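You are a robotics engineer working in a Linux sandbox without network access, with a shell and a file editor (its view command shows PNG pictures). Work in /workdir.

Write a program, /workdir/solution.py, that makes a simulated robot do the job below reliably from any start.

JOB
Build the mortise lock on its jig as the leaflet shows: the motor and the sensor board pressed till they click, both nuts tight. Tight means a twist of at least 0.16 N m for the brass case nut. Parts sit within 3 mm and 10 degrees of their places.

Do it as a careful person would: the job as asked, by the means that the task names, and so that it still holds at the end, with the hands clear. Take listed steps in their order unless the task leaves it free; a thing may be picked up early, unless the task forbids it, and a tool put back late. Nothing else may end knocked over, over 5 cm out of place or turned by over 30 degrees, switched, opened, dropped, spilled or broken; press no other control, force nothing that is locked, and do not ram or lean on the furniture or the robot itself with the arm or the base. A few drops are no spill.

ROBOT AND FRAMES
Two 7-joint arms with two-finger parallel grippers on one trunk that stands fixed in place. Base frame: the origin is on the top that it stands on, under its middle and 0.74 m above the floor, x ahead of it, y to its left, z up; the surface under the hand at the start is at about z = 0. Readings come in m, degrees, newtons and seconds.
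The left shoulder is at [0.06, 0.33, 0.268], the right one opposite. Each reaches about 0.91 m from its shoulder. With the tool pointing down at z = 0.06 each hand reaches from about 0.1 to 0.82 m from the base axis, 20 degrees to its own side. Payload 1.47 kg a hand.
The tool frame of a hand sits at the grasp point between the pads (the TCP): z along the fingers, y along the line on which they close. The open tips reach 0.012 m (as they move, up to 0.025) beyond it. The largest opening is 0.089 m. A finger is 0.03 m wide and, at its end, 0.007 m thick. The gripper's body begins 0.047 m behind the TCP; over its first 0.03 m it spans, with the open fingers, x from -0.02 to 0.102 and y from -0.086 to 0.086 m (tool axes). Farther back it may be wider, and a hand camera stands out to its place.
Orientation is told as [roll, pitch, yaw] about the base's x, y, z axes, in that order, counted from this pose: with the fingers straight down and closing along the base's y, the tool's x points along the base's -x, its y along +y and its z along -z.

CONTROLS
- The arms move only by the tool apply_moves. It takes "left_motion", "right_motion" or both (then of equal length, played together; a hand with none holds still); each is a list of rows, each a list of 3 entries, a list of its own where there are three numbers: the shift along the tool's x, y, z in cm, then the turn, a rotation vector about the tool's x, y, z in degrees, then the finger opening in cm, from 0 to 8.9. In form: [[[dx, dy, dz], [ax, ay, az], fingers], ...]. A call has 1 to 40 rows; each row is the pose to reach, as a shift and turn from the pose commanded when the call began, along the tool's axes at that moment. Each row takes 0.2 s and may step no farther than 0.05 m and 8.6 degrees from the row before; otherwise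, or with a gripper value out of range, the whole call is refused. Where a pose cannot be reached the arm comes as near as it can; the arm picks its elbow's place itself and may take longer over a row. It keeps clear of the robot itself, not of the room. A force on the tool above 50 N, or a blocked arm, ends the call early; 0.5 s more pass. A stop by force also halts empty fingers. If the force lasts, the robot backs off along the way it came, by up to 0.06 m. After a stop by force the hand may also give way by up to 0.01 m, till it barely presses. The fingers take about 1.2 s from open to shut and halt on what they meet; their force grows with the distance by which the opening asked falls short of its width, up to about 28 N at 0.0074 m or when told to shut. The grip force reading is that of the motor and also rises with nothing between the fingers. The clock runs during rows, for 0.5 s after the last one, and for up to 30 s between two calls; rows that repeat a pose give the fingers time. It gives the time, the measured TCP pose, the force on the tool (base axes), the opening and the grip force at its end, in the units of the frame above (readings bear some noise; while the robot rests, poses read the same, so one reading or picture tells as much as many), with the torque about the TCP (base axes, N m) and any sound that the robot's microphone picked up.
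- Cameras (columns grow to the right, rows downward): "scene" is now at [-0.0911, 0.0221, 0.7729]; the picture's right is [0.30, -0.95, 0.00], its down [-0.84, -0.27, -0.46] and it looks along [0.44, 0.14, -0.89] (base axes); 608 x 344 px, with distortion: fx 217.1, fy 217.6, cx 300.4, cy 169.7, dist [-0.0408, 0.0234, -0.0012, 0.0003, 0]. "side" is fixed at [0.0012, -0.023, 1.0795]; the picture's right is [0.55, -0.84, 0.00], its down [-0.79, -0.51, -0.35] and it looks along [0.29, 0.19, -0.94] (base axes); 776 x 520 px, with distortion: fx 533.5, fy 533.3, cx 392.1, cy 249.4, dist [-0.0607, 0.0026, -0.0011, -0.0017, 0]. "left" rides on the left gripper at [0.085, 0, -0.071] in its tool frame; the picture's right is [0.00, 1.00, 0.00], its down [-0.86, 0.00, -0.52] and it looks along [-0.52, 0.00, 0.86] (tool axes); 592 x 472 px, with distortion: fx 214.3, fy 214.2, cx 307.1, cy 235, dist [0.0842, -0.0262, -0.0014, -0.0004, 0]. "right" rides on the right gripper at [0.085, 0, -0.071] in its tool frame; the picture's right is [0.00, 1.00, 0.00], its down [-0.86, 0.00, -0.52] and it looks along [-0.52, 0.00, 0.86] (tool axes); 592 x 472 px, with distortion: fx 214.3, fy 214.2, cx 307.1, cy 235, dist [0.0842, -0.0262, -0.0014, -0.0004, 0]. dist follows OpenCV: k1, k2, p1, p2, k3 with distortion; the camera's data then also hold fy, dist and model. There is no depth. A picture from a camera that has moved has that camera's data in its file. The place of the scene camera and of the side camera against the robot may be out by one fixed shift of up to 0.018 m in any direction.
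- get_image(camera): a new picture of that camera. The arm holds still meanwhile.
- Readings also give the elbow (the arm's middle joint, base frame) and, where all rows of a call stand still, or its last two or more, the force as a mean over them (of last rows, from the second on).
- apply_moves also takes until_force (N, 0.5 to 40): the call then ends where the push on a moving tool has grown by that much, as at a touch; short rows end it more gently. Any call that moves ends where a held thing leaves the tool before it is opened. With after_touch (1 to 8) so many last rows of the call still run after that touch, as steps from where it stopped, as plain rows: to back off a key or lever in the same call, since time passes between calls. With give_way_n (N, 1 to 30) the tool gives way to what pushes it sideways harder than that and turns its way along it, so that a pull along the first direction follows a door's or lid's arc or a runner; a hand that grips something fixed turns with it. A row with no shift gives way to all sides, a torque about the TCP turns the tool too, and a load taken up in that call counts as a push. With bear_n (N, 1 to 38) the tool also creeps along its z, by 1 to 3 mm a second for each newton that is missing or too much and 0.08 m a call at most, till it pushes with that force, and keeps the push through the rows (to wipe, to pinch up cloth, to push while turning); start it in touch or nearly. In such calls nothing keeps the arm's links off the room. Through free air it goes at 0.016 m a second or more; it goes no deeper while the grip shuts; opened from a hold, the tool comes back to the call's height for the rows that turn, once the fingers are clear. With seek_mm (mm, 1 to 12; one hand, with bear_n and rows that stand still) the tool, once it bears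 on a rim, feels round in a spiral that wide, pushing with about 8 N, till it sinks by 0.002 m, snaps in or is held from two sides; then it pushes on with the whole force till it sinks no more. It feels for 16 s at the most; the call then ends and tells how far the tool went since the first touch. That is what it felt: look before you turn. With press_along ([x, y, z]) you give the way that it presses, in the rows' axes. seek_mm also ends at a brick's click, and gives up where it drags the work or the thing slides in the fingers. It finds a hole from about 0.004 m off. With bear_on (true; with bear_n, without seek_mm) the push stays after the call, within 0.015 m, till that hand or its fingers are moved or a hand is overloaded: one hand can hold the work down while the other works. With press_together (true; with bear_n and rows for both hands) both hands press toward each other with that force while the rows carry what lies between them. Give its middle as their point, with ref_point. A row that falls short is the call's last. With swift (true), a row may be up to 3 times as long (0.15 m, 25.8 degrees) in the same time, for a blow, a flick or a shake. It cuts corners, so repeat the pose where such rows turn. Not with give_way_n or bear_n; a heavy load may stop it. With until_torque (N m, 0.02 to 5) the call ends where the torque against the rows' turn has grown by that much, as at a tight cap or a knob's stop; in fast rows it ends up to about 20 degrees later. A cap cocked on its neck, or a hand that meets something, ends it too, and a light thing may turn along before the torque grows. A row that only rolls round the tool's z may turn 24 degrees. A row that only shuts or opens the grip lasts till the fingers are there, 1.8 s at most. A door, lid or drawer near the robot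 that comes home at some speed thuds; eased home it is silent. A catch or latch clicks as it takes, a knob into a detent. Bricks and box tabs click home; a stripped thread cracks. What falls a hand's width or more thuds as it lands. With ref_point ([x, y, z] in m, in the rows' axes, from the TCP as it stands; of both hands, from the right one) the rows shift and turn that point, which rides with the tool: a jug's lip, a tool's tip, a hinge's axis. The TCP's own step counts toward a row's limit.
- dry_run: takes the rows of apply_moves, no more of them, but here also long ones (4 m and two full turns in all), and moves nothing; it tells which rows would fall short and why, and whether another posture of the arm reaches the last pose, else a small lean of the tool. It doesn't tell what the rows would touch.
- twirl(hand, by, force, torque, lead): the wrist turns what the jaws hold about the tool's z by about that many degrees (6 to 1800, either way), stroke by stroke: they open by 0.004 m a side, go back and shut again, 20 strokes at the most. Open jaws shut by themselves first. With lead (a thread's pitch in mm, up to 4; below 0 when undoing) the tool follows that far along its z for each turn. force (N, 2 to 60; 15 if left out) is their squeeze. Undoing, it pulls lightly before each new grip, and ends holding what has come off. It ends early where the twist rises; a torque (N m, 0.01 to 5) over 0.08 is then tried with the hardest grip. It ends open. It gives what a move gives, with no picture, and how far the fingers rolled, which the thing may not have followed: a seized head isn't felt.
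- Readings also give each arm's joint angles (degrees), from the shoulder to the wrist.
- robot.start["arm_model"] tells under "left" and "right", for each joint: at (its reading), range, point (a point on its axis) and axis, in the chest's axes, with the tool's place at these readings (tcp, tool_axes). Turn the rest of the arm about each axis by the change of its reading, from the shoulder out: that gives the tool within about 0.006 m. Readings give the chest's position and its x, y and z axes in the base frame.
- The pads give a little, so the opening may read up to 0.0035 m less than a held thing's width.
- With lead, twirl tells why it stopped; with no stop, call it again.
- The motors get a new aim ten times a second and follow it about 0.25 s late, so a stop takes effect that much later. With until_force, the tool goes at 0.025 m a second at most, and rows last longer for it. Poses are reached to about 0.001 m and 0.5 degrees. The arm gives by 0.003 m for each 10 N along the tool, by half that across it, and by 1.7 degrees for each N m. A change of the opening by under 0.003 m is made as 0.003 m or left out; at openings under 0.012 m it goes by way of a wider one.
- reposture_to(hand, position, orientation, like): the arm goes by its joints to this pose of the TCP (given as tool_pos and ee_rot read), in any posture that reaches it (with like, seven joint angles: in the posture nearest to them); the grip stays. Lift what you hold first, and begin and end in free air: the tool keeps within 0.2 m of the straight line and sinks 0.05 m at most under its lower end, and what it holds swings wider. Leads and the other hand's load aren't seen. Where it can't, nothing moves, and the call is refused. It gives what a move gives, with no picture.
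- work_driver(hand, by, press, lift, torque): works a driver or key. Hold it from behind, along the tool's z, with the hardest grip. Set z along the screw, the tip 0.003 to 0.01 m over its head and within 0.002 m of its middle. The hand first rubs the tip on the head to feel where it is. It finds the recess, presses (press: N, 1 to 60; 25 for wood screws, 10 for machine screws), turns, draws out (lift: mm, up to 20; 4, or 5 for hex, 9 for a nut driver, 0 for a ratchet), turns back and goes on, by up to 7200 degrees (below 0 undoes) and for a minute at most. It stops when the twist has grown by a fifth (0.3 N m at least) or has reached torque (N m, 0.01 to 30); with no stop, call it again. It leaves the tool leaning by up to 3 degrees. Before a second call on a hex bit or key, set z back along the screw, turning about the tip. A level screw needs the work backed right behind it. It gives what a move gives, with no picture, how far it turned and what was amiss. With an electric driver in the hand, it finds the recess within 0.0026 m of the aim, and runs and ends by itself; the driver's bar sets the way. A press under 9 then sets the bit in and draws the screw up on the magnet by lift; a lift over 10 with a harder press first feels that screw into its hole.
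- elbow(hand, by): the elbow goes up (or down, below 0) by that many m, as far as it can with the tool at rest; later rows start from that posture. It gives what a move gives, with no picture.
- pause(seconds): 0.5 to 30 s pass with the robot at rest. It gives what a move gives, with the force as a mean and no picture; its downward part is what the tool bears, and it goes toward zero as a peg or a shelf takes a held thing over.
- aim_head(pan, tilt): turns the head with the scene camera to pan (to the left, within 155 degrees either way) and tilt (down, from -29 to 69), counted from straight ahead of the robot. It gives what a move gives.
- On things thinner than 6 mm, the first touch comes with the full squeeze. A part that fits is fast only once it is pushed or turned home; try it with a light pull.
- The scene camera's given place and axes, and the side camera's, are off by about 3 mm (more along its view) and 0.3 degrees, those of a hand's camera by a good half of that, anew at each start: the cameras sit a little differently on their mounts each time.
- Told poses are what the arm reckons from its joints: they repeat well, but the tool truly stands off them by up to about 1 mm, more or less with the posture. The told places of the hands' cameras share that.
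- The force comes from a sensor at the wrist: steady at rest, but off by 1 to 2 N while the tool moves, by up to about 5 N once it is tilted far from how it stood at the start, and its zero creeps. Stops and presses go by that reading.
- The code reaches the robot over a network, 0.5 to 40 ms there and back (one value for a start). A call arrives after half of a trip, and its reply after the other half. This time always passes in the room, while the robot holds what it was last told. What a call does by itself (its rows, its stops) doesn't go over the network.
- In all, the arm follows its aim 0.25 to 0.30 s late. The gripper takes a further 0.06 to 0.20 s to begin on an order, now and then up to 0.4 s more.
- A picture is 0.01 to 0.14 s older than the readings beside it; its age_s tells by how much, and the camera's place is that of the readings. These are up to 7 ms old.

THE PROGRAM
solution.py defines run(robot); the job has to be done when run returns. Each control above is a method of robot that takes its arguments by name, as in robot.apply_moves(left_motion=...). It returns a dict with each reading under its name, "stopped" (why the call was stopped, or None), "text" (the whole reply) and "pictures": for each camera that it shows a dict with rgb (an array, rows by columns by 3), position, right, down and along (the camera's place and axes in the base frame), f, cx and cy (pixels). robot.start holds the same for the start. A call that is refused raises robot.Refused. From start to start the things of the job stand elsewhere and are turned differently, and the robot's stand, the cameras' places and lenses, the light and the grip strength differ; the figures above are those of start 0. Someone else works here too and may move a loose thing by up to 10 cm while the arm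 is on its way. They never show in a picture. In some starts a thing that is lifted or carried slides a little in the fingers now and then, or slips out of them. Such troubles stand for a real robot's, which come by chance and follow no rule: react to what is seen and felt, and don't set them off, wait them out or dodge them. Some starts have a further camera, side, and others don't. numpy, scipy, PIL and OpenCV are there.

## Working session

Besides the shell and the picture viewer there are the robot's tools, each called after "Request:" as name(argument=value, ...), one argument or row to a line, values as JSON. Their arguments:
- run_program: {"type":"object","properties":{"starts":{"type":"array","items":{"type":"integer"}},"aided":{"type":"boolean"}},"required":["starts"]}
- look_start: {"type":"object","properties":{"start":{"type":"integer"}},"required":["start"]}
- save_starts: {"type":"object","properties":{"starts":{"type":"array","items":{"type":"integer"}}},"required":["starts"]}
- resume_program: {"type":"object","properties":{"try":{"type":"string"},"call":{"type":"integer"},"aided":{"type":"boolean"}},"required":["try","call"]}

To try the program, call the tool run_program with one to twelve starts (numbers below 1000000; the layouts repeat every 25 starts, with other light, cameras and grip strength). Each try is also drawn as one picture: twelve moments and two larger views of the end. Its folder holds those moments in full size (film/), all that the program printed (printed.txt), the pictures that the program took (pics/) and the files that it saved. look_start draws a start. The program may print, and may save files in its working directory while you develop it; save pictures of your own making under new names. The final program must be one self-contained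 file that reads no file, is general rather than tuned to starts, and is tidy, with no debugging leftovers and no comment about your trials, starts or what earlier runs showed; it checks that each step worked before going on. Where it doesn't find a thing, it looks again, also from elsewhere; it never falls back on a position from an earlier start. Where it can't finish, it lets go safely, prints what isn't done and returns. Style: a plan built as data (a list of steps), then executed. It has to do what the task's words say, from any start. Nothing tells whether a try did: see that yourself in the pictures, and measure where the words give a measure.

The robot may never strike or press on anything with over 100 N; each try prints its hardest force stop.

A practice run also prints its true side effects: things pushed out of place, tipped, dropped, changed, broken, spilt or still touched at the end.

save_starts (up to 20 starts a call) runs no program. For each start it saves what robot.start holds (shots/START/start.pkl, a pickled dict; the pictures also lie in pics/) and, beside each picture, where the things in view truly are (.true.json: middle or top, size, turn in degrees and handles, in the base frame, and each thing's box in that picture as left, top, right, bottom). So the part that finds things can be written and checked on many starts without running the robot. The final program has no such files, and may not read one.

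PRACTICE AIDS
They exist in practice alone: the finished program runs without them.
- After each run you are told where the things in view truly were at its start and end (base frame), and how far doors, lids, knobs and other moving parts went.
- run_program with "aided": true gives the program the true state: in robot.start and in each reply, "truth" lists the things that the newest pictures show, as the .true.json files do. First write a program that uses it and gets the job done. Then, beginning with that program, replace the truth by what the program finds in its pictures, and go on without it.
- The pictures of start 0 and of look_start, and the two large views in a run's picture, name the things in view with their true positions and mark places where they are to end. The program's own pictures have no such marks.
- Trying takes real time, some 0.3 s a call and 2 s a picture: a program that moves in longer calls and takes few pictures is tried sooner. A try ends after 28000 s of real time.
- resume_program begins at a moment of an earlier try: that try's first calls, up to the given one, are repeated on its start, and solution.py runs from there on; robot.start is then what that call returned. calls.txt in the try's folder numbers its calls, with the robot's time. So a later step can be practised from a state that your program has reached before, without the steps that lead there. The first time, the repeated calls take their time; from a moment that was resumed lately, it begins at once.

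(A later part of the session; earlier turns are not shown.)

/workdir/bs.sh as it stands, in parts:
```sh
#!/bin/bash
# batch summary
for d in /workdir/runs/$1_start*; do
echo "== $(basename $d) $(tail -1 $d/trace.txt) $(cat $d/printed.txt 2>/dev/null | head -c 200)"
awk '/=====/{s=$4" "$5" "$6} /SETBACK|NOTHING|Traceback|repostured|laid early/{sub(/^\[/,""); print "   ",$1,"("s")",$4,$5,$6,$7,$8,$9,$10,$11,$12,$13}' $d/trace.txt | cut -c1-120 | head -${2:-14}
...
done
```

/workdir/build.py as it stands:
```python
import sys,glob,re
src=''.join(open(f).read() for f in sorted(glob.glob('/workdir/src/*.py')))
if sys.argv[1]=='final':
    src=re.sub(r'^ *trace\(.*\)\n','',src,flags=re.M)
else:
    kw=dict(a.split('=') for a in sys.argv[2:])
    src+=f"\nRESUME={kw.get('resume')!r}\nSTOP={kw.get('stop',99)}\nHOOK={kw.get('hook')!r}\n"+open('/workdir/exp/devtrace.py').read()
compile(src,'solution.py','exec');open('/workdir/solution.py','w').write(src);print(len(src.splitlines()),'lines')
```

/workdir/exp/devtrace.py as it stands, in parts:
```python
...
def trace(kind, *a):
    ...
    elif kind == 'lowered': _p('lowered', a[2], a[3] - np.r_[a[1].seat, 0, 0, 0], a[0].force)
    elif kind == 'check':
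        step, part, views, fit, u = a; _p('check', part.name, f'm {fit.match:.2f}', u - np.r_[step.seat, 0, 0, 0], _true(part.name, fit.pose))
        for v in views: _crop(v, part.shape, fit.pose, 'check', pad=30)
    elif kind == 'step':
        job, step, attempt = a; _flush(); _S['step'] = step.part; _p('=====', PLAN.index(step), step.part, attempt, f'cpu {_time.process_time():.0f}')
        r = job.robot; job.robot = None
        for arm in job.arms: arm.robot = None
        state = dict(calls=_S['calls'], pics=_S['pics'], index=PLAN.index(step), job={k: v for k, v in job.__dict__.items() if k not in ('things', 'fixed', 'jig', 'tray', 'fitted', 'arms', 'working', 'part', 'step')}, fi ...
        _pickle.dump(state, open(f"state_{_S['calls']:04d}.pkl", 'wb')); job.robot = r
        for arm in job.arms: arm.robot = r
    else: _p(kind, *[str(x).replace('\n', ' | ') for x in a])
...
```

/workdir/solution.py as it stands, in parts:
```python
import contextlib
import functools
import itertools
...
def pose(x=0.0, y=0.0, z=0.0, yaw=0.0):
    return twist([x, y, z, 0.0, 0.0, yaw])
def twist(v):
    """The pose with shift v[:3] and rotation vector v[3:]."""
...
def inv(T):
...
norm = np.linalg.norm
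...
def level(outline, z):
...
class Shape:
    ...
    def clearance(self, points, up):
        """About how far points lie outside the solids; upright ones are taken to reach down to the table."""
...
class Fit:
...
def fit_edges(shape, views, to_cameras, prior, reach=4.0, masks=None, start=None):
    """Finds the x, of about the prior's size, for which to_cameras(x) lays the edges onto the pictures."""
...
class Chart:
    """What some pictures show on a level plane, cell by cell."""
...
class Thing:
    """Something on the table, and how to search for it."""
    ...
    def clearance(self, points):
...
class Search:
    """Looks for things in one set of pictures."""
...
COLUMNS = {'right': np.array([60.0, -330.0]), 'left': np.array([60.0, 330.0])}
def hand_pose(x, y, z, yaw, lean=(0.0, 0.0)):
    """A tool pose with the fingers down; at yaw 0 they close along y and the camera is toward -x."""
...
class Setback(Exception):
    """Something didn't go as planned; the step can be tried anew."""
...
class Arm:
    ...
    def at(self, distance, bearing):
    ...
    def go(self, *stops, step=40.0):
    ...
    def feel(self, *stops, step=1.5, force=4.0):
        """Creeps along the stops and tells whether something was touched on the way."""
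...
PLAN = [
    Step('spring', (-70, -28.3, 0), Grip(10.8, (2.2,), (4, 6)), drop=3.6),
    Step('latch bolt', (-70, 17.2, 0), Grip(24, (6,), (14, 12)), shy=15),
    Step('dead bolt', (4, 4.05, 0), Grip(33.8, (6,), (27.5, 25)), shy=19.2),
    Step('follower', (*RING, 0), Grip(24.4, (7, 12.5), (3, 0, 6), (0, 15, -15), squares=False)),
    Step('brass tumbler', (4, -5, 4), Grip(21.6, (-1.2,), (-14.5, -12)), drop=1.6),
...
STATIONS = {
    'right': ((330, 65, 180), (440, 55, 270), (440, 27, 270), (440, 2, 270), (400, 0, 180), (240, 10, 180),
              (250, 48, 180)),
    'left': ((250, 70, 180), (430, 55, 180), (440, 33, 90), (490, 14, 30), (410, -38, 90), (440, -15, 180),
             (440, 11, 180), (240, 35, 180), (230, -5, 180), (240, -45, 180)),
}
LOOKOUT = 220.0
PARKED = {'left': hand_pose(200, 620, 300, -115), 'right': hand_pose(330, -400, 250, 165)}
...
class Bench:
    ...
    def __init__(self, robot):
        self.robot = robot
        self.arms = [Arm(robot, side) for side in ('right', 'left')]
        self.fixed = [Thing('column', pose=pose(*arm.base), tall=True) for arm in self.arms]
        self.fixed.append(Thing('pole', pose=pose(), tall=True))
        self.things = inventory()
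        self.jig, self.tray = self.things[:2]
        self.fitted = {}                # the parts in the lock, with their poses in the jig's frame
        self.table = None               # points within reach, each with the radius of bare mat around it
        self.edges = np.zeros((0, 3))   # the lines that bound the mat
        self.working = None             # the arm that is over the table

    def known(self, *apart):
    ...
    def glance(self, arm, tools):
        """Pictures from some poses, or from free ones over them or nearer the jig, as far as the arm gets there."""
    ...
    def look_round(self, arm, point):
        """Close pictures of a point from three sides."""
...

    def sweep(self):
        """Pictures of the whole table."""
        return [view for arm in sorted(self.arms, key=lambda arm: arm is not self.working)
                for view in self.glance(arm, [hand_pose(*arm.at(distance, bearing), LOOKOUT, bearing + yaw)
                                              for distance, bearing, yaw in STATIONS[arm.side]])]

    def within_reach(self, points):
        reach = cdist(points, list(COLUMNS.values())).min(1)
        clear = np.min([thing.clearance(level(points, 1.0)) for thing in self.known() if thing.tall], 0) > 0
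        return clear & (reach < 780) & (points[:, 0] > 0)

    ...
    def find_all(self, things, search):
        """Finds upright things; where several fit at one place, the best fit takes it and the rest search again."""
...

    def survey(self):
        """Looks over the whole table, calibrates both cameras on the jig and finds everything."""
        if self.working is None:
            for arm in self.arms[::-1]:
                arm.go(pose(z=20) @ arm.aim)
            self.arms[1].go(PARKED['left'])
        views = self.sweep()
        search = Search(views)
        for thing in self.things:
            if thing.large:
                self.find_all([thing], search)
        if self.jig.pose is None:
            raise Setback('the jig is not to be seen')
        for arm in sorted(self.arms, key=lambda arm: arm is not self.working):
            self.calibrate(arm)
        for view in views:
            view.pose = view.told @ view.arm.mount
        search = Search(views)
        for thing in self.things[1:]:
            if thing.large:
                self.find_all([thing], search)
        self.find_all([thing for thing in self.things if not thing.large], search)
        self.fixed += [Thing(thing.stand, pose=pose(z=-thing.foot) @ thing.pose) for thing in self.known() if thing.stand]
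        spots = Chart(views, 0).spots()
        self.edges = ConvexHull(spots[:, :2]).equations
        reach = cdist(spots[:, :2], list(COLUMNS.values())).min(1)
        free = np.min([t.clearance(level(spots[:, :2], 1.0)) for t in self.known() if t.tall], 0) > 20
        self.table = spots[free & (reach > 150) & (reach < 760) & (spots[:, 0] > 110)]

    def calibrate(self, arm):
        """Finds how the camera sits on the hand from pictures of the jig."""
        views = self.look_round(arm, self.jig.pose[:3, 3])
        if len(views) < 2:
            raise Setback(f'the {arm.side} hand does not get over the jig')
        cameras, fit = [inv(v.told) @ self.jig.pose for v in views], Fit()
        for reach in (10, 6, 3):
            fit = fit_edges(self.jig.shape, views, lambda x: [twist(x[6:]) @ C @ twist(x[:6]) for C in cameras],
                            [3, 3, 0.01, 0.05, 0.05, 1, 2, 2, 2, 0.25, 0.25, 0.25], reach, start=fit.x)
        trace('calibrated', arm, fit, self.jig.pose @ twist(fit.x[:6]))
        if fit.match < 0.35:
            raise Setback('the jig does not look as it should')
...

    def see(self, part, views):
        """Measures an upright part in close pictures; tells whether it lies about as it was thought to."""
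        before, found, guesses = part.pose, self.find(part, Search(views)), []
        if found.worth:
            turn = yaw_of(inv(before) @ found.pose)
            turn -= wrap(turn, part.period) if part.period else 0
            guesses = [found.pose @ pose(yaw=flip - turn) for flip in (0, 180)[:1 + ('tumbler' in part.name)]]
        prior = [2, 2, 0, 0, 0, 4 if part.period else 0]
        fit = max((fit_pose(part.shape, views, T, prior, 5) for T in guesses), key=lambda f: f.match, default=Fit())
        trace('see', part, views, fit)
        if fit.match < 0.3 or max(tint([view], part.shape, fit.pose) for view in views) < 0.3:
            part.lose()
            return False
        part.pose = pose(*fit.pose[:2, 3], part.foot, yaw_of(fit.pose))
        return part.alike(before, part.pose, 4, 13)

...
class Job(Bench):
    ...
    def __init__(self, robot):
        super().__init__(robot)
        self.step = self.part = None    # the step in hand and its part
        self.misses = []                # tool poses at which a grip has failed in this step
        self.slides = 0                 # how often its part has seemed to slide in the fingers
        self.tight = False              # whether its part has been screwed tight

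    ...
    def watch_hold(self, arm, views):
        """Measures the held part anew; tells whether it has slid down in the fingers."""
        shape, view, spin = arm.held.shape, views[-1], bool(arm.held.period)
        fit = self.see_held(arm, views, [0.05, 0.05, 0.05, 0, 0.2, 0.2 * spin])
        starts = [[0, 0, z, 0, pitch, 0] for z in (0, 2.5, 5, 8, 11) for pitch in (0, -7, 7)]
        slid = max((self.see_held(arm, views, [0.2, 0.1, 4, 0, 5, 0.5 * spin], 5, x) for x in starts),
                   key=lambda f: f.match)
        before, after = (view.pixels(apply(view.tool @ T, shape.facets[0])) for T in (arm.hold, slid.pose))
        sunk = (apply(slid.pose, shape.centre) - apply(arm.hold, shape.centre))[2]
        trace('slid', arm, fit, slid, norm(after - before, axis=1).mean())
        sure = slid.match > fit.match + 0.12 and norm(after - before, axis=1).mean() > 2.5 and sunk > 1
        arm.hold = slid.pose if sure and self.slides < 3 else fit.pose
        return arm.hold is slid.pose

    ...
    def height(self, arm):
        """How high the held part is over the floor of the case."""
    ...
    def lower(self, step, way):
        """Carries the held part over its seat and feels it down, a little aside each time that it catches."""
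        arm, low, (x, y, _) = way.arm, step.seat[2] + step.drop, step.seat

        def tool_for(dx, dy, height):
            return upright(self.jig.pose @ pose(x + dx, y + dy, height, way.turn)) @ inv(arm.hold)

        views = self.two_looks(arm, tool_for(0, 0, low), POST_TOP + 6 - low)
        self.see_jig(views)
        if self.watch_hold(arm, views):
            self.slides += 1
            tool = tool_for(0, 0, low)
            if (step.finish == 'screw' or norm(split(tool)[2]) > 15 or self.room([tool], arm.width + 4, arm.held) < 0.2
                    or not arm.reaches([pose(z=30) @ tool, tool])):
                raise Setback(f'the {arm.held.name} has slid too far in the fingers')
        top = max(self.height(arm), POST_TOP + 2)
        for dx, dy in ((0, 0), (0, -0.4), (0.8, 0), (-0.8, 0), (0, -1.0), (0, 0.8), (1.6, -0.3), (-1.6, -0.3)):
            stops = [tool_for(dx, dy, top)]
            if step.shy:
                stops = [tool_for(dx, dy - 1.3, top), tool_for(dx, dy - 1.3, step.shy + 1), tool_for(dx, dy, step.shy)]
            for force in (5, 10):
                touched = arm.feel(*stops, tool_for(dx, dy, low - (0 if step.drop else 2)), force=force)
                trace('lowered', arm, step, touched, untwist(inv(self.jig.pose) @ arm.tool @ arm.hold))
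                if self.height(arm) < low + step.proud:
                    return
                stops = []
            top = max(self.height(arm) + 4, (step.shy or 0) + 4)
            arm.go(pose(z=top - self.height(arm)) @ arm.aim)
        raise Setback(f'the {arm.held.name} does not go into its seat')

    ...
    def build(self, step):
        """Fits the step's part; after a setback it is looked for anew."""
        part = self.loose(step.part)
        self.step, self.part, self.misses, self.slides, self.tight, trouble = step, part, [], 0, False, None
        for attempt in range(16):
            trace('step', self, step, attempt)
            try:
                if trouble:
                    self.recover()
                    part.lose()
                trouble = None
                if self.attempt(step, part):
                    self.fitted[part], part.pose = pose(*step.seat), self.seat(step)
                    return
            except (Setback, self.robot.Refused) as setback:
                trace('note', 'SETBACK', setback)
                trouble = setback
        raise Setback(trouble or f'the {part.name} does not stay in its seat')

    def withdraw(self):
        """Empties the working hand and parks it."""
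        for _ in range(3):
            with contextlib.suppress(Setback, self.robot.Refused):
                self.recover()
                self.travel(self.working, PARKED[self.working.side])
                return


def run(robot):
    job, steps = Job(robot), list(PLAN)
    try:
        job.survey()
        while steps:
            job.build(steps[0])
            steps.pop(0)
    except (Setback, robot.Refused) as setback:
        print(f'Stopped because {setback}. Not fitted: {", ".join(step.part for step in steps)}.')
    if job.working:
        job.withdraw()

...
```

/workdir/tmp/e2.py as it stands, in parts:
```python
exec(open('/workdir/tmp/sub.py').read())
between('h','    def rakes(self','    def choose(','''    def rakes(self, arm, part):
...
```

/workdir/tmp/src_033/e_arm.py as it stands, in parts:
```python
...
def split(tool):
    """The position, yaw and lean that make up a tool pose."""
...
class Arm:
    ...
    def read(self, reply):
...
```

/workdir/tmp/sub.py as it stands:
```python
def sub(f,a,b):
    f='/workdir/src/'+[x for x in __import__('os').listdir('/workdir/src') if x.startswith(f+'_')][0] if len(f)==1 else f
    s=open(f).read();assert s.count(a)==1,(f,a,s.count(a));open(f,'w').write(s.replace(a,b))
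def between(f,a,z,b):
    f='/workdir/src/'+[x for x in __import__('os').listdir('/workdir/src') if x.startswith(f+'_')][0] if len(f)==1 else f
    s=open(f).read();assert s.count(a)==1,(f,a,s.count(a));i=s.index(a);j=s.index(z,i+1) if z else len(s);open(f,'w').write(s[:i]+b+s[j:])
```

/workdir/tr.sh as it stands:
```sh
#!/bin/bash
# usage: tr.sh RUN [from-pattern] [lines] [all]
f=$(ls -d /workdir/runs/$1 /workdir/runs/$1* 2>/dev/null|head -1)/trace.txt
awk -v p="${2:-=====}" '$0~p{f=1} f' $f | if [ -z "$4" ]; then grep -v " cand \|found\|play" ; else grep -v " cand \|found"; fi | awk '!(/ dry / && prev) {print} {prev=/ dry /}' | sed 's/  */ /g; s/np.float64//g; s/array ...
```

View /workdir/runs/033_start50/film.png

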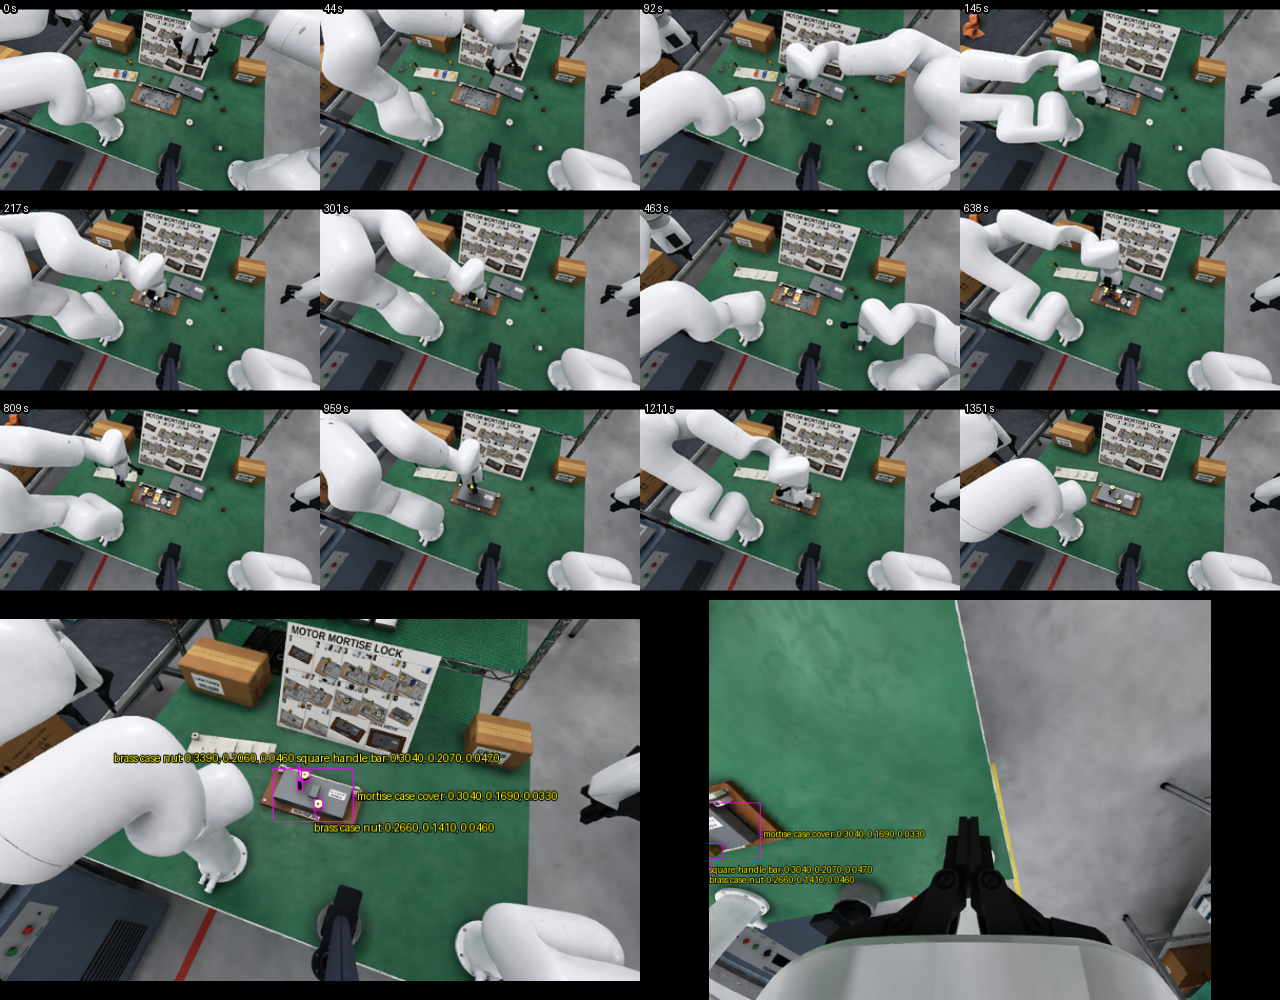

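Request:
run_program(
  starts=[51,53,54,56,57,60],
  aided=true,
)

```text
start 51: the program ran to its end; ended at 1174 s after 806 calls; force stops 0; side effects: none; picture: runs/034_start51/film.png
truly, at the start (base frame, m): brass latch bolt middle [0.419, 0.195, 0.009], turned -1.0 degrees; red bolt spring middle [0.281, 0.47, 0.006], turned -143.0 degrees; bronze follower middle [0.186, 0.162, 0.01], turned -75.0 degrees; steel dead bolt middle [0.516, 0.524, 0.009], turned -18.0 degrees; brass tumbler plate middle [0.373, 0.371, 0.018], turned -101.0 degrees; blue tumbler plate middle [0.382, 0.422, 0.018], turned -101.0 degrees; copper tumbler plate middle [0.392, 0.473, 0.018], turned -101.0 degrees; large white gear middle [0.266, -0.197, 0.008], turned 164.0 degrees; small black gear middle [0.397, -0.172, 0.008], turned 51.0 degrees; yellow spacer sleeve middle [0.187, 0.495, 0.01], turned 151.0 degrees; yellow spacer sleeve middle [0.408, 0.256, 0.01], turned -7.0 degrees; mortise case cover middle [0.505, -0.193, 0.014], turned 89.0 degrees; square handle bar middle [0.433, 0.592, 0.04], turned -101.0 degrees; brass case nut middle [0.199, 0.068, 0.009], turned -56.0 degrees; brass case nut middle [0.389, -0.081, 0.009], turned -87.0 degrees; worm drive motor middle [0.458, 0.065, 0.008], turned -12.0 degrees
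truly, at the end (base frame, m): brass latch bolt middle [0.321, 0.239, 0.024], turned -90.0 degrees; red bolt spring middle [0.275, 0.241, 0.021], turned 90.0 degrees; bronze follower middle [0.303, 0.219, 0.025], turned -91.0 degrees; steel dead bolt middle [0.309, 0.166, 0.024], turned -90.0 degrees; brass tumbler plate middle [0.299, 0.168, 0.021], turned -90.0 degrees; blue tumbler plate middle [0.3, 0.168, 0.025], turned -90.0 degrees; copper tumbler plate middle [0.3, 0.168, 0.029], turned -90.0 degrees; large white gear middle [0.293, 0.124, 0.023], turned 119.0 degrees; small black gear middle [0.318, 0.108, 0.023], turned 7.0 degrees; yellow spacer sleeve middle [0.266, 0.141, 0.025], turned 27.0 degrees; yellow spacer sleeve middle [0.34, 0.206, 0.025], turned 20.0 degrees; mortise case cover middle [0.304, 0.17, 0.033], turned -90.0 degrees; square handle bar middle [0.303, 0.206, 0.047], turned -180.0 degrees; brass case nut middle [0.266, 0.141, 0.046], turned -176.0 degrees; brass case nut middle [0.339, 0.206, 0.046], turned -140.0 degrees; worm drive motor middle [0.297, 0.091, 0.023], turned -90.0 degrees

start 53: the program ran to its end; ended at 1176 s after 828 calls; force stops 0; side effects: none; picture: runs/034_start53/film.png
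truly, at the start (base frame, m): brass latch bolt middle [0.199, 0.282, 0.009], turned 60.0 degrees; red bolt spring middle [0.397, 0.246, 0.006], turned -177.0 degrees; bronze follower middle [0.322, 0.401, 0.01], turned 125.0 degrees; steel dead bolt middle [0.274, 0.602, 0.009], turned -170.0 degrees; brass tumbler plate middle [0.412, 0.372, 0.018], turned -93.0 degrees; blue tumbler plate middle [0.415, 0.424, 0.018], turned -93.0 degrees; copper tumbler plate middle [0.418, 0.476, 0.018], turned -93.0 degrees; large white gear middle [0.366, -0.022, 0.008], turned 58.0 degrees; small black gear middle [0.151, 0.203, 0.008], turned 59.0 degrees; yellow spacer sleeve middle [0.491, 0.188, 0.01], turned -161.0 degrees; yellow spacer sleeve middle [0.317, 0.496, 0.01], turned -171.0 degrees; mortise case cover middle [0.501, -0.126, 0.014], turned -8.0 degrees; square handle bar middle [0.442, 0.598, 0.04], turned -93.0 degrees; brass case nut middle [0.168, -0.225, 0.009], turned 113.0 degrees; brass case nut middle [0.425, 0.188, 0.009], turned 25.0 degrees; worm drive motor middle [0.169, 0.086, 0.008], turned -144.0 degrees
truly, at the end (base frame, m): brass latch bolt middle [0.322, 0.24, 0.024], turned -90.0 degrees; red bolt spring middle [0.276, 0.239, 0.021], turned 90.0 degrees; bronze follower middle [0.303, 0.22, 0.025], turned -90.0 degrees; steel dead bolt middle [0.309, 0.166, 0.024], turned -90.0 degrees; brass tumbler plate middle [0.299, 0.168, 0.021], turned -91.0 degrees; blue tumbler plate middle [0.3, 0.168, 0.025], turned -91.0 degrees; copper tumbler plate middle [0.299, 0.168, 0.029], turned -90.0 degrees; large white gear middle [0.293, 0.124, 0.023], turned 89.0 degrees; small black gear middle [0.318, 0.108, 0.023], turned 0.0 degrees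; yellow spacer sleeve middle [0.266, 0.141, 0.025], turned 123.0 degrees; yellow spacer sleeve middle [0.34, 0.206, 0.025], turned 159.0 degrees; mortise case cover middle [0.304, 0.169, 0.033], turned -90.0 degrees; square handle bar middle [0.303, 0.207, 0.047], turned -180.0 degrees; brass case nut middle [0.339, 0.206, 0.046], turned 63.0 degrees; brass case nut middle [0.266, 0.141, 0.046], turned -43.0 degrees; worm drive motor middle [0.296, 0.091, 0.023], turned -91.0 degrees

start 54: the program ran to its end; ended at 1064 s after 742 calls; force stops 0; side effects: none; picture: runs/034_start54/film.png
truly, at the start (base frame, m): brass latch bolt middle [0.465, 0.173, 0.009], turned -174.0 degrees; red bolt spring middle [0.477, 0.364, 0.006], turned -175.0 degrees; bronze follower middle [0.369, 0.647, 0.01], turned -86.0 degrees; steel dead bolt middle [0.256, 0.405, 0.009], turned 176.0 degrees; brass tumbler plate middle [0.415, 0.352, 0.018], turned -90.0 degrees; blue tumbler plate middle [0.415, 0.404, 0.018], turned -90.0 degrees; copper tumbler plate middle [0.415, 0.456, 0.018], turned -90.0 degrees; large white gear middle [0.207, 0.02, 0.008], turned 51.0 degrees; small black gear middle [0.2, 0.099, 0.008], turned 36.0 degrees; yellow spacer sleeve middle [0.335, 0.353, 0.01], turned -39.0 degrees; yellow spacer sleeve middle [0.433, 0.236, 0.01], turned 145.0 degrees; mortise case cover middle [0.472, -0.129, 0.014], turned 173.0 degrees; square handle bar middle [0.433, 0.58, 0.04], turned -90.0 degrees; brass case nut middle [0.447, 0.044, 0.009], turned 21.0 degrees; brass case nut middle [0.121, -0.064, 0.009], turned -114.0 degrees; worm drive motor middle [0.124, 0.248, 0.008], turned 3.0 degrees
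truly, at the end (base frame, m): brass latch bolt middle [0.322, 0.239, 0.024], turned -90.0 degrees; red bolt spring middle [0.277, 0.24, 0.021], turned 90.0 degrees; bronze follower middle [0.304, 0.219, 0.025], turned -90.0 degrees; steel dead bolt middle [0.309, 0.166, 0.024], turned -90.0 degrees; brass tumbler plate middle [0.299, 0.168, 0.021], turned -91.0 degrees; blue tumbler plate middle [0.299, 0.168, 0.025], turned -90.0 degrees; copper tumbler plate middle [0.299, 0.169, 0.029], turned -90.0 degrees; large white gear middle [0.293, 0.124, 0.023], turned 97.0 degrees; small black gear middle [0.318, 0.108, 0.023], turned -8.0 degrees; yellow spacer sleeve middle [0.267, 0.141, 0.025], turned -84.0 degrees; yellow spacer sleeve middle [0.339, 0.206, 0.025], turned 160.0 degrees; mortise case cover middle [0.304, 0.17, 0.033], turned -90.0 degrees; square handle bar middle [0.304, 0.206, 0.047], turned -90.0 degrees; brass case nut middle [0.266, 0.141, 0.046], turned -47.0 degrees; brass case nut middle [0.339, 0.206, 0.046], turned -89.0 degrees; worm drive motor middle [0.297, 0.091, 0.023], turned -89.0 degrees

start 56: the program ran to its end; ended at 1227 s after 898 calls; force stops 0; side effects: none; picture: runs/034_start56/film.png
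truly, at the start (base frame, m): brass latch bolt middle [0.453, 0.128, 0.009], turned -120.0 degrees; red bolt spring middle [0.498, 0.606, 0.006], turned 66.0 degrees; bronze follower middle [0.215, 0.293, 0.01], turned -114.0 degrees; steel dead bolt middle [0.228, 0.474, 0.009], turned -132.0 degrees; brass tumbler plate middle [0.415, 0.352, 0.018], turned -90.0 degrees; blue tumbler plate middle [0.415, 0.404, 0.018], turned -90.0 degrees; copper tumbler plate middle [0.415, 0.456, 0.018], turned -90.0 degrees; large white gear middle [0.421, 0.024, 0.008], turned 78.0 degrees; small black gear middle [0.293, -0.034, 0.008], turned 43.0 degrees; yellow spacer sleeve middle [0.338, 0.341, 0.01], turned -160.0 degrees; yellow spacer sleeve middle [0.303, 0.352, 0.01], turned 89.0 degrees; mortise case cover middle [0.477, -0.167, 0.014], turned -69.0 degrees; square handle bar middle [0.433, 0.58, 0.04], turned -90.0 degrees; brass case nut middle [0.328, -0.259, 0.009], turned 2.0 degrees; brass case nut middle [0.366, 0.004, 0.009], turned -153.0 degrees; worm drive motor middle [0.477, -0.003, 0.008], turned -20.0 degrees
truly, at the end (base frame, m): brass latch bolt middle [0.321, 0.24, 0.024], turned -91.0 degrees; red bolt spring middle [0.276, 0.239, 0.021], turned -90.0 degrees; bronze follower middle [0.303, 0.22, 0.025], turned -90.0 degrees; steel dead bolt middle [0.309, 0.166, 0.024], turned -90.0 degrees; brass tumbler plate middle [0.3, 0.168, 0.021], turned -89.0 degrees; blue tumbler plate middle [0.299, 0.168, 0.025], turned -90.0 degrees; copper tumbler plate middle [0.3, 0.168, 0.029], turned -89.0 degrees; large white gear middle [0.293, 0.123, 0.023], turned 106.0 degrees; yellow spacer sleeve middle [0.267, 0.141, 0.025], turned 155.0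 degrees; yellow spacer sleeve middle [0.339, 0.205, 0.025], turned 89.0 degrees; mortise case cover middle [0.304, 0.169, 0.033], turned -90.0 degrees; square handle bar middle [0.303, 0.207, 0.047], turned -90.0 degrees; brass case nut middle [0.266, 0.141, 0.046], turned -53.0 degrees; brass case nut middle [0.339, 0.206, 0.046], turned 152.0 degrees; worm drive motor middle [0.297, 0.091, 0.023], turned -91.0 degrees; bolt sensor board middle [0.344, 0.124, 0.023], turned -89.0 degrees

start 57: the program ran to its end; ended at 1145 s after 796 calls; force stops 0; side effects: none; picture: runs/034_start57/film.png
truly, at the start (base frame, m): brass latch bolt middle [0.175, 0.237, 0.009], turned -114.0 degrees; red bolt spring middle [0.152, 0.329, 0.006], turned -179.0 degrees; bronze follower middle [0.284, 0.309, 0.01], turned 57.0 degrees; steel dead bolt middle [0.411, 0.649, 0.009], turned -62.0 degrees; brass tumbler plate middle [0.397, 0.354, 0.018], turned -87.0 degrees; blue tumbler plate middle [0.394, 0.406, 0.018], turned -87.0 degrees; copper tumbler plate middle [0.392, 0.458, 0.018], turned -87.0 degrees; large white gear middle [0.369, -0.027, 0.008], turned -2.0 degrees; small black gear middle [0.299, -0.084, 0.008], turned -58.0 degrees; yellow spacer sleeve middle [0.232, 0.539, 0.01], turned 73.0 degrees; yellow spacer sleeve middle [0.483, 0.45, 0.01], turned 103.0 degrees; mortise case cover middle [0.362, -0.294, 0.014], turned -112.0 degrees; square handle bar middle [0.404, 0.582, 0.04], turned -87.0 degrees; brass case nut middle [0.385, -0.08, 0.009], turned -72.0 degrees; brass case nut middle [0.146, 0.124, 0.009], turned -54.0 degrees; worm drive motor middle [0.435, -0.036, 0.008], turned -84.0 degrees
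truly, at the end (base frame, m): brass latch bolt middle [0.322, 0.24, 0.024], turned -90.0 degrees; red bolt spring middle [0.275, 0.241, 0.021], turned -90.0 degrees; bronze follower middle [0.303, 0.219, 0.025], turned -90.0 degrees; steel dead bolt middle [0.309, 0.166, 0.024], turned -90.0 degrees; brass tumbler plate middle [0.299, 0.168, 0.021], turned -90.0 degrees; blue tumbler plate middle [0.3, 0.168, 0.025], turned -90.0 degrees; copper tumbler plate middle [0.3, 0.168, 0.029], turned -89.0 degrees; large white gear middle [0.294, 0.124, 0.023], turned 28.0 degrees; small black gear middle [0.318, 0.108, 0.023], turned -102.0 degrees; yellow spacer sleeve middle [0.267, 0.14, 0.025], turned 13.0 degrees; yellow spacer sleeve middle [0.34, 0.206, 0.025], turned 104.0 degrees; mortise case cover middle [0.304, 0.17, 0.033], turned -90.0 degrees; square handle bar middle [0.303, 0.206, 0.047], turned -89.0 degrees; brass case nut middle [0.339, 0.206, 0.046], turned -129.0 degrees; brass case nut middle [0.266, 0.141, 0.046], turned -120.0 degrees; worm drive motor middle [0.297, 0.091, 0.023], turned -90.0 degrees

start 60: the program ran to its end; ended at 1155 s after 815 calls; force stops 0; side effects: none; picture: runs/034_start60/film.png
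truly, at the start (base frame, m): brass latch bolt middle [0.41, 0.131, 0.009], turned -113.0 degrees; red bolt spring middle [0.475, 0.504, 0.006], turned 16.0 degrees; bronze follower middle [0.315, 0.501, 0.01], turned -11.0 degrees; steel dead bolt middle [0.192, 0.482, 0.009], turned 0.0 degrees; brass tumbler plate middle [0.4, 0.336, 0.018], turned -89.0 degrees; blue tumbler plate middle [0.4, 0.388, 0.018], turned -89.0 degrees; copper tumbler plate middle [0.399, 0.44, 0.018], turned -89.0 degrees; large white gear middle [0.45, 0.267, 0.008], turned 49.0 degrees; small black gear middle [0.176, 0.256, 0.008], turned -141.0 degrees; yellow spacer sleeve middle [0.252, 0.435, 0.01], turned 60.0 degrees; yellow spacer sleeve middle [0.524, 0.587, 0.01], turned 146.0 degrees; mortise case cover middle [0.415, -0.175, 0.014], turned -34.0 degrees; square handle bar middle [0.415, 0.564, 0.04], turned -89.0 degrees; brass case nut middle [0.402, 0.014, 0.009], turned -115.0 degrees; brass case nut middle [0.206, 0.086, 0.009], turned -173.0 degrees; worm drive motor middle [0.135, 0.07, 0.008], turned 5.0 degrees
truly, at the end (base frame, m): brass latch bolt middle [0.322, 0.24, 0.024], turned -90.0 degrees; red bolt spring middle [0.276, 0.24, 0.021], turned 90.0 degrees; bronze follower middle [0.303, 0.22, 0.025], turned -90.0 degrees; steel dead bolt middle [0.308, 0.166, 0.024], turned -89.0 degrees; brass tumbler plate middle [0.3, 0.168, 0.021], turned -91.0 degrees; blue tumbler plate middle [0.3, 0.168, 0.025], turned -91.0 degrees; copper tumbler plate middle [0.299, 0.168, 0.029], turned -90.0 degrees; large white gear middle [0.293, 0.124, 0.023], turned 50.0 degrees; small black gear middle [0.318, 0.108, 0.023], turned 144.0 degrees; yellow spacer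 sleeve middle [0.34, 0.206, 0.025], turned 21.0 degrees; mortise case cover middle [0.304, 0.17, 0.033], turned -90.0 degrees; square handle bar middle [0.303, 0.206, 0.047], turned 180.0 degrees; brass case nut middle [0.339, 0.206, 0.046], turned -169.0 degrees; brass case nut middle [0.266, 0.141, 0.046], turned 119.0 degrees; worm drive motor middle [0.297, 0.091, 0.023], turned -90.0 degrees; bolt sensor board middle [0.344, 0.124, 0.023], turned -90.0 degrees
```

```bash
cd /workdir; ./bs.sh 034 10
```

```text
== 034_start51 [806 1174s] end cpu 73 mem 425 
    185 (2 dead bolt) early -0.2 [355.72 674.99 -0.18 0.14 -0.09] hand [336.6 708.3
    534 (11 sleeve 0) SETBACK the sleeve slipped in the fingers   
    712 (15 nut 0) SETBACK the nut slipped in the fingers   
    pressed: 0.4/32N/snap 0.8/21N/snap  nuts: 22.1/2141/tight 22.2/2144/tight  heard: 2 'heard': 'snap'
== 034_start53 [828 1176s] end cpu 71 mem 406 
    114 (0 spring 0) early 0.0 [422.82 251.27 -0. 0.5 0.18] hand [ 422.9
    174 (1 latch bolt) early 0.1 [244.61 489.83 0.16 0.22 60.03] hand [255.9 483.2
    508 (9 black gear) early 0.3 [143.42 50.81 0.24 0.12 -7.52] hand [141.3 54.
    706 (14 nut 0) early -0.1 [ 242.58 -168.55 -0.06 0.1 165.01] hand [
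    pressed: 0.6/36N/snap 0.9/28N/snap  nuts: 22.7/2103/tight 24.0/2145/tight  heard: 2 'heard': 'snap'
== 034_start54 [742 1064s] end cpu 59 mem 412 
    168 (2 dead bolt) repostured [-0.1, -28.9, 0.0, 127.2, 0.0, 81.9, 0.1] None 
    402 (8 motor 0) early -0.0 [211.98 510.16 -0.11 0.21 120.19] hand [ 243.5
    608 (14 nut 0) SETBACK there is no free way for the left hand
    pressed: 0.3/31N/snap  nuts: 23.7/2148/tight 23.5/2144/tight  heard: 2 'heard': 'snap'
== 034_start56 [898 1227s] end cpu 105 mem 416 
    210 (3 follower 0) SETBACK the fingers met something over the follower  
    246 (3 follower 1) early 0.3 [ 173.58 106.29 0.29 0.23 -149.92] hand [182.3
    334 (5 blue tumbler) SETBACK the blue tumbler slipped in the fingers  
    474 (8 motor 0) SETBACK the motor slipped in the fingers   
    762 (15 nut 0) SETBACK the nut slipped in the fingers   
    795 (15 nut 1) early 0.7 [ 356.02 -212.25 0.72 0.12 -120.16] hand [
    pressed: 1.3/31N/snap 2.0/15N/snap  nuts: 22.4/2144/tight 20.2/2144/tight  heard: 2 'heard': 'snap'
== 034_start57 [796 1145s] end cpu 64 mem 417 
    108 (0 spring 0) SETBACK the left arm did not get through: None 
    116 (0 spring 1) early 0.5 [ 293.72 390.54 0.39 3.41 -150.17] hand [
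    187 (1 latch bolt) early 0.1 [ 171.77 54.09 0.13 0.18 -150.07] hand [169.1
    422 (7 sensor board) early -0.2 [ 192.55 -128.3 -0.2 0.21 0.16] hand [
    pressed: 0.9/29N/snap 1.1/27N/snap  nuts: 21.7/2142/tight 22.9/2144/tight  heard: 2 'heard': 'snap'
== 034_start60 [815 1155s] end cpu 74 mem 408 
    117 (0 spring 0) SETBACK the spring has slid too far in the fingers
    125 (0 spring 1) early -1.2 [301.27 354.87 1.45 12.1 120.34] hand [ 304.3
    164 (0 spring 1) SETBACK the spring has slid too far in the fingers
    172 (0 spring 2) early -1.5 [301.01 354.64 1.07 12.21 -60.09] hand [ 304.5
    522 (9 black gear) early 0.0 [200.05 134.29 0.01 0.1 15.01] hand [198. 137.7
    pressed: 1.2/25N/snap 1.5/35N/snap  nuts: 22.2/2142/tight 21.8/2144/tight  heard: 2 'heard': 'snap'
```

```bash
cd /workdir; W=170 ./tr.sh 034_start54 "===== 7" 14 all| grep -v "play.*miss.*w [0-9.]*$" ; W=170 ./tr.sh 034_start54 "===== 14" 12; echo; W=170 ./tr.sh 034_start57 "===== 0" 14 all; echo;  W=170 ./tr.sh 034_start60 "===== 0" 22 | grep "held\|slid\|gripped"; echo; W=170 ./tr.sh 034_start56 "===== 3" 12 all
```

```text
[343 360s] ===== 7 sensor board 0 cpu 26
[344 360s] way left cost 3.37 open 35.2 [418.83 280.71 32.68 95.93 0. ] [ 336.66 123.95 47.68 -179.95 0. ]
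[353 367s] see sensor board m 0.65 c 0.72 [ 419.41 272.73 0. 0. -174.12] d [0. 0. 0. 0. 0. 0.] 
[356 372s] gripped 25.5 of 25.2 [-0.2 0. 0.1] 28.0
[357 372s] held m 0.75 n 214 [-0.12 -0.08 -0. -0. 0. -0.42] 
[367 380s] jig m 0.69 [304.15 170.15 15.1 -0.29 0.35 -89.98]
[605 643s] ===== 14 nut 0 cpu 51
[606 643s] way left cost 1.76 open 33.6 [120.75 -63.16 37.43 90. 0. ] [339.04 206.25 75.23 30.05 0. ]
[608 645s] note SETBACK there is no free way for the left hand
[608 645s] ===== 14 nut 1 cpu 52
[619 656s] examined nut [120.75 -63.16 9. ] worth 0.71 m 0.89 s 1.13 c 0.94 sh 1.05 su 0.97 [ 121.18 -63.65 0.06 0.46 -118.91] err [ 0.12 0.38 0.06 -4.91 0. ] TRUE [(([44
[620 656s] way left cost 1.76 open 33.6 [121.12 -63.62 37.43 16.09 0. ] [339.04 206.25 75.23 30.05 0. ]
[629 666s] see nut m 0.80 c 0.82 [ 121.2 -63.72 0. 0. -118.91] d [-0.01 0.02 0. 0. -0. 0. ] err [ 0.2 0.28 0. -4.91 0. ]
[632 670s] gripped 23.5 of 23.6 [-0.4 0.4 0.8] 28.1
[633 670s] held m 0.72 n 152 [-0.17 0.09 -0. 0. 0. 0. ] err [ 0.43 -0.1 0. -4.91 0. ]
[643 678s] jig m 0.71 [303.95 169.8 15.05 -0.14 0.21 -89.92]
[643 678s] held m 0.88 n 294 [-0.08 -0. -0.07 -0. 0.17 0. ] err [ 0.44 0.53 -0.13 -5.01 0. ]
[643 678s] slid? 0.88 -> 0.91 px 0.4 [ 0.04 -0.01 -0.41 0. 0.27 -0. ]

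[90 96s] ===== 0 spring 0 cpu 17
[92 111s] play right 23 [ 329.5 -399.4 250.7 165. 0.14] miss [-0.64 -0.45 -0.7 0. ] F [-0.2 -0.3 -0.1] w 88.8
[94 112s] way left cost 5.87 open 35.4 [ 166.29 328.41 29.54 -179.23 30. ] [ 166.29 328.41 59.54 -179.23 30. ]
[98 117s] play left 16 [ 167.2 278. 69.5 -179.23 29.9 ] miss [ 0.22 0.42 -0.08 -0.03] F [-0.2 -0.2 0.3] w 34.8
[101 118s] play left 3 [ 183.1 328.7 59.2 -179. 29.9] miss [-0.27 -0.06 0.55 -0.2 ] F [-0.2 -0.2 0. ] w 34.8
[102 118s] see spring m 0.79 c 0.57 [152.24 328.27 -0. 0. 2.34] d [-0. -0. -0. 0. 0. 0.01] err [ 0.24 -0.73 -0.5 -178.66 0. ]
[103 121s] play left 8 {'until_force': 4.0} [ 169.6 328.7 36.2 -177.43 29.9 ] miss [-0.32 0.28 -0.58 -0.23] F [-0.2 -0.3 0.3] w 34.8
[104 122s] play left 5 {'until_force': 4.0} [ 166.3 328.5 29.5 -177.43 29.9 ] miss [ 0.17 0.34 -0.05 -0.23] F [-0.1 -0.1 0.3] w 34.8
[105 124s] gripped 25.2 of 25.4 [0.1 0. 0.9] 27.7
[106 124s] held m 0.48 n 83 [-0.09 -0. -0. -0. -0. -0.05] err [ 0.22 -0.09 -0.48 -178.6 0. ]
[107 125s] play left 2 {'until_force': 12} [ 166.5 328.8 37. -177.43 30. ] miss [ 0.55 -0.05 0.29 -0.16] F [-0.2 -0.2 0.2] w 25.2
[108 126s] play left 3 [ 166.3 328.6 41.4 -177.43 29.9 ] miss [ 9.17 0.15 15.64 -0.16] F [-0.3 -0.1 0. ] w 25.2
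[108 126s] note SETBACK the left arm did not get through: None
[108 126s] ===== 0 spring 1 cpu 19

[106 124s] gripped 11.3 of 10.8 [-0.3 0.3 0.3] 28.0
[107 124s] held m 0.79 n 29 [-0.03 0.02 -0. 0. 0. -0.5 ] err [ 0.2 0.53 -0.49 0.9 1. ]
[117 133s] held m 0.73 n 61 [ 0. -0.01 0.01 0. 0.08 0. ] err [-0.88 -0.07 0.17 0.8 1. ]
[117 133s] slid? 0.73 -> 0.91 px 3.5 [-0.02 -0.01 1.03 0. 14.8 0.04]
[117 133s] note SETBACK the spring has slid too far in the fingers
[154 180s] gripped 11.5 of 10.8 [0.2 0.2 0.4] 27.7
[155 180s] held m 0.60 n 29 [ 0.05 -0.01 0. -0. 0. 0.05] err [ 0.13 -0.31 -0.49 -179.85 20. ]
[164 185s] held m 0.69 n 64 [-0.01 -0.01 -0.01 -0. 0.08 0.01] err [ 0.09 -0.94 -0.01 179.94 21. ]
[164 185s] slid? 0.69 -> 0.92 px 3.4 [-0.02 -0.02 0.65 -0. 15.31 -0.07]
[164 185s] note SETBACK the spring has slid too far in the fingers

[199 214s] ===== 3 follower 0 cpu 21
[200 214s] way left cost 2.96 open 34.4 [ 207.81 279.46 28.39 -143.71 15. ] [ 207.81 279.46 58.39 -143.71 15. ]
[204 225s] play left 6 [ 228.1 231.9 63.3 -143.3 15. ] miss [-0.43 0.35 0.39 -0.4 ] F [-0.5 0. 0.1] w 34.3
[207 226s] play left 3 [ 214. 283.8 58.6 -143.4 15. ] miss [-0.52 0.17 -0.08 -0.3 ] F [-0.1 0.2 0.1] w 34.3
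[208 226s] see follower m 0.65 c 0.84 [ 210.68 279.82 -0. 0. -115.21] d [ 0. -0. -0. 0. 0. -0.] err [ 1.38 -1.07 -0.6 -1.21 0. ]
[209 229s] play left 8 {'until_force': 4.0} [ 209.4 279.5 34.1 -145.21 15. ] miss [-0.09 -0.45 0.33 -0.01] F [-0.1 0.1 0.3] w 34.3
[210 230s] play left 5 {'until_force': 4.0} [ 209.5 279.2 31.8 -145.21 15. ] miss [ 0.42 -0.15 -3.64 -0.01] F [-0.3 0.1 0.1] w 34.3
[210 230s] note SETBACK the fingers met something over the follower
[210 230s] ===== 3 follower 1 cpu 30
[212 232s] play left 5 [ 215.8 283.5 61.8 -145.21 14.9 ] miss [-0.1 -0.06 -2.44 -0. ] F [-0.3 0.2 0.2] w 34.3
[215 235s] play left 7 [ 283.8 275.3 103.3 -103.8 0.45] miss [-0.22 0.39 -1.3 0.12] F [-0.4 0. 0.1] w 87.8
[218 238s] play left 13 [283.2 275.7 102.9 166.5 0.2] miss [-0.29 -0.03 -0.9 -0.18] F [-0.3 0.1 0. ] w 87.8
```

```bash
cd /workdir; python - <<'E'
import glob,re
for f in sorted(glob.glob('runs/0[23]*_start*/trace.txt')):
    L=open(f).read().split('\n');name=''
    for i,l in enumerate(L):
        if '=====' in l: name=' '.join(l.split()[4:-3])
        m=re.search(r'slid\? ([\d.]+) -> ([\d.]+) px ([\d.]+) \[(.*)\]',l)
        if m:
            a,b,px=map(float,m.groups()[:3]);x=list(map(float,m.group(4).split()));n=re.search(r' n (\d+)',L[i-1])
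            if b>a+0.12 and px>2.5 and x[2]>0.5 and f[5:8]>='025': print(f[5:-10],name,a,b,px,'n',n and n.group(1),'z',x[2],'p',x[4],re.sub(' +',' ',L[i-1].split('err')[-1][:50] if 'err' in L[i-1] else ''))
E
```

```text
025_start11 bar 0.23 0.66 7.7 n 80 z 8.09 p -1.5  [ 0.14 -1.11 8.49 179.99 0. ]
025_start27 bar 0.56 0.85 5.6 n 84 z 5.64 p 13.57  [ 0.21 0.34 -0.02 -179.99 0. ]
025_start27 bar 0.61 0.92 5.5 n 75 z 5.71 p 12.29  [ -0.1 0.02 -0.4 -88.79 180. ]
025_start27 bar 0.74 0.9 3.8 n 74 z 3.17 p -6.01  [ -0.16 -0.77 0.08 -89.71 0. ]
033_start61 cover 0.12 0.56 5.6 n 3606 z 4.37 p 0.76  [-0.36 -1.35 4.91 -1.62 1. ]
034_start60 spring 0.73 0.91 3.5 n 61 z 1.03 p 14.8  [-0.88 -0.07 0.17 0.8 1. ]
034_start60 spring 0.69 0.92 3.4 n 64 z 0.65 p 15.31  [ 0.09 -0.94 -0.01 179.94 21. ]
```

```bash
cd /workdir; cat > tmp/e3.py <<'E'
exec(open('/workdir/tmp/sub.py').read())
sub('h','''        sure = slid.match > fit.match + 0.12 and norm(after - before, axis=1).mean() > 2.5 and sunk > 1
''','''        better = slid.match - fit.match > max(0.12, 27 / (slid.length + 1))
        sure = better and norm(after - before, axis=1).mean() > 2.5 and sunk > 1
''')
between('g','    def sweep(self)','    def within_reach','''    def sweep(self):
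        """Pictures of the whole table, each time from another height."""
        height, self.sweeps = LOOKOUTS[self.sweeps % len(LOOKOUTS)], self.sweeps + 1
        return [view for arm in sorted(self.arms, key=lambda arm: arm is not self.working)
                for view in self.glance(arm, [hand_pose(*arm.at(distance, bearing), height, bearing + yaw)
                                              for distance, bearing, yaw in STATIONS[arm.side]])]

''')
sub('g','''        self.working = None ''','''        self.sweeps = 0
        self.working = None ''')
sub('f','LOOKOUT = 220.0','LOOKOUTS = (220.0, 205.0, 250.0)')
between('g','    def survey(self)','    def see(self','''    def survey(self):
        """Looks over the whole table, calibrates both cameras on the jig and finds everything."""
        for arm in self.arms[::-1]:
            arm.go(pose(z=20) @ arm.aim)
        self.arms[1].go(PARKED['left'])
        views, large = [], [thing for thing in self.things if thing.large]
        for _ in LOOKOUTS:
            views += self.sweep()
            search = Search(views)
            for thing in large:
                self.find_all([thing], search)
            for arm in sorted(self.arms, key=lambda arm: arm is not self.working):
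                if self.jig.pose is not None:
                    self.calibrate(arm)
            if all(arm.calibrated for arm in self.arms) and all(thing.pose is not None for thing in large):
                break
        if not all(arm.calibrated for arm in self.arms):
            raise Setback('the jig is not to be seen')
        for view in views:
            view.pose = view.told @ view.arm.mount
        search = Search(views)
        for thing in large[1:]:
            self.find_all([thing], search)
        self.find_all([thing for thing in self.things if not thing.large], search)
        self.fixed += [Thing(t.stand, pose=pose(z=-t.foot) @ t.pose) for t in self.known() if t.stand]
        spots = Chart(views, 0).spots()
        self.edges = ConvexHull(spots[:, :2]).equations
        reach = cdist(spots[:, :2], list(COLUMNS.values())).min(1)
        free = np.min([t.clearance(level(spots[:, :2], 1.0)) for t in self.known() if t.tall], 0) > 20
        self.table = spots[free & (reach > 150) & (reach < 760) & (spots[:, 0] > 110)]

    def calibrate(self, arm):
        """Finds how the camera sits on the hand from pictures of the jig, if they show it well."""
        views = self.look_round(arm, self.jig.pose[:3, 3])
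        cameras, fit = [inv(v.told) @ self.jig.pose for v in views], Fit()
        for reach in (10, 6, 3) if len(views) > 1 else ():
            fit = fit_edges(self.jig.shape, views, lambda x: [twist(x[6:]) @ C @ twist(x[:6]) for C in cameras],
                            [3, 3, 0.01, 0.05, 0.05, 1, 2, 2, 2, 0.25, 0.25, 0.25], reach, start=fit.x)
        if fit.match > 0.35:
            trace('calibrated', arm, fit, self.jig.pose @ twist(fit.x[:6]))
            arm.mount, arm.calibrated = inv(twist(fit.x[6:])), True
            self.jig.pose = self.jig.pose @ pose(*fit.x[:2], 0, fit.x[5])

''')
sub('h','''        self.step = self.part = None ''','''        self.troubles = (Setback, robot.Refused, ValueError)    # the last comes from a fit with nothing to go on
        self.step = self.part = None ''')
sub('h','except (Setback, self.robot.Refused) as setback','except self.troubles as setback')
sub('h','contextlib.suppress(Setback, self.robot.Refused)','contextlib.suppress(*self.troubles)')
sub('h','except (Setback, robot.Refused) as setback','except job.troubles as setback')
sub('h','''                touched = arm.feel(*stops,''','''                arm.feel(*stops,''')
sub('h',"trace('lowered', arm, step, touched,","trace('lowered', arm, step, bool(arm.reply['stopped']),")
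sub('exp/devtrace.py',"'working', 'part', 'step')}","'working', 'part', 'step', 'troubles')}")
sub('a','import contextlib\n','''"""Builds the motor mortise lock on its jig.

PLAN lists the leaflet's steps: each part with its seat, its grips and how it is finished. The hand cameras survey the
table and are calibrated on the jig; things are found by their colours and measured by laying models on their edges.
For each step a hand looks closely, grips the part, feels it down into its seat, presses or screws it home where the
step says so, and checks the result. A part that has moved or slipped is searched for, and one that lies awkwardly is
laid out anew.
"""
import contextlib
''')
E
python tmp/e3.py; python build.py final; python -m pyflakes solution.py 2>&1 | head; awk 'length>120{print FILENAME":"FNR": "length}' src/*.py; grep -n "field\|trace" solution.py | head; grep -c "" solution.py
```

```text
2036 lines
python3.13: No module named pyflakes
src/c_models.py:71: 122
src/c_models.py:91: 130
src/d_find.py:244: 125
src/d_find.py:307: 127
src/d_find.py:425: 123
src/h_job.py:42: 121
src/h_job.py:57: 125
src/h_job.py:97: 122
src/h_job.py:205: 122
src/h_job.py:284: 122
src/h_job.py:378: 126
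12:from dataclasses import dataclass, field
860:        """How well each of many poses covers the part's traces, and keeps above the table."""
875:        """Unlike poses that cover the traces around a place, starting from rests on the table."""
1528:        """The best fit of a part in close pictures of a place; a trace far from their middle is followed."""
2036
```

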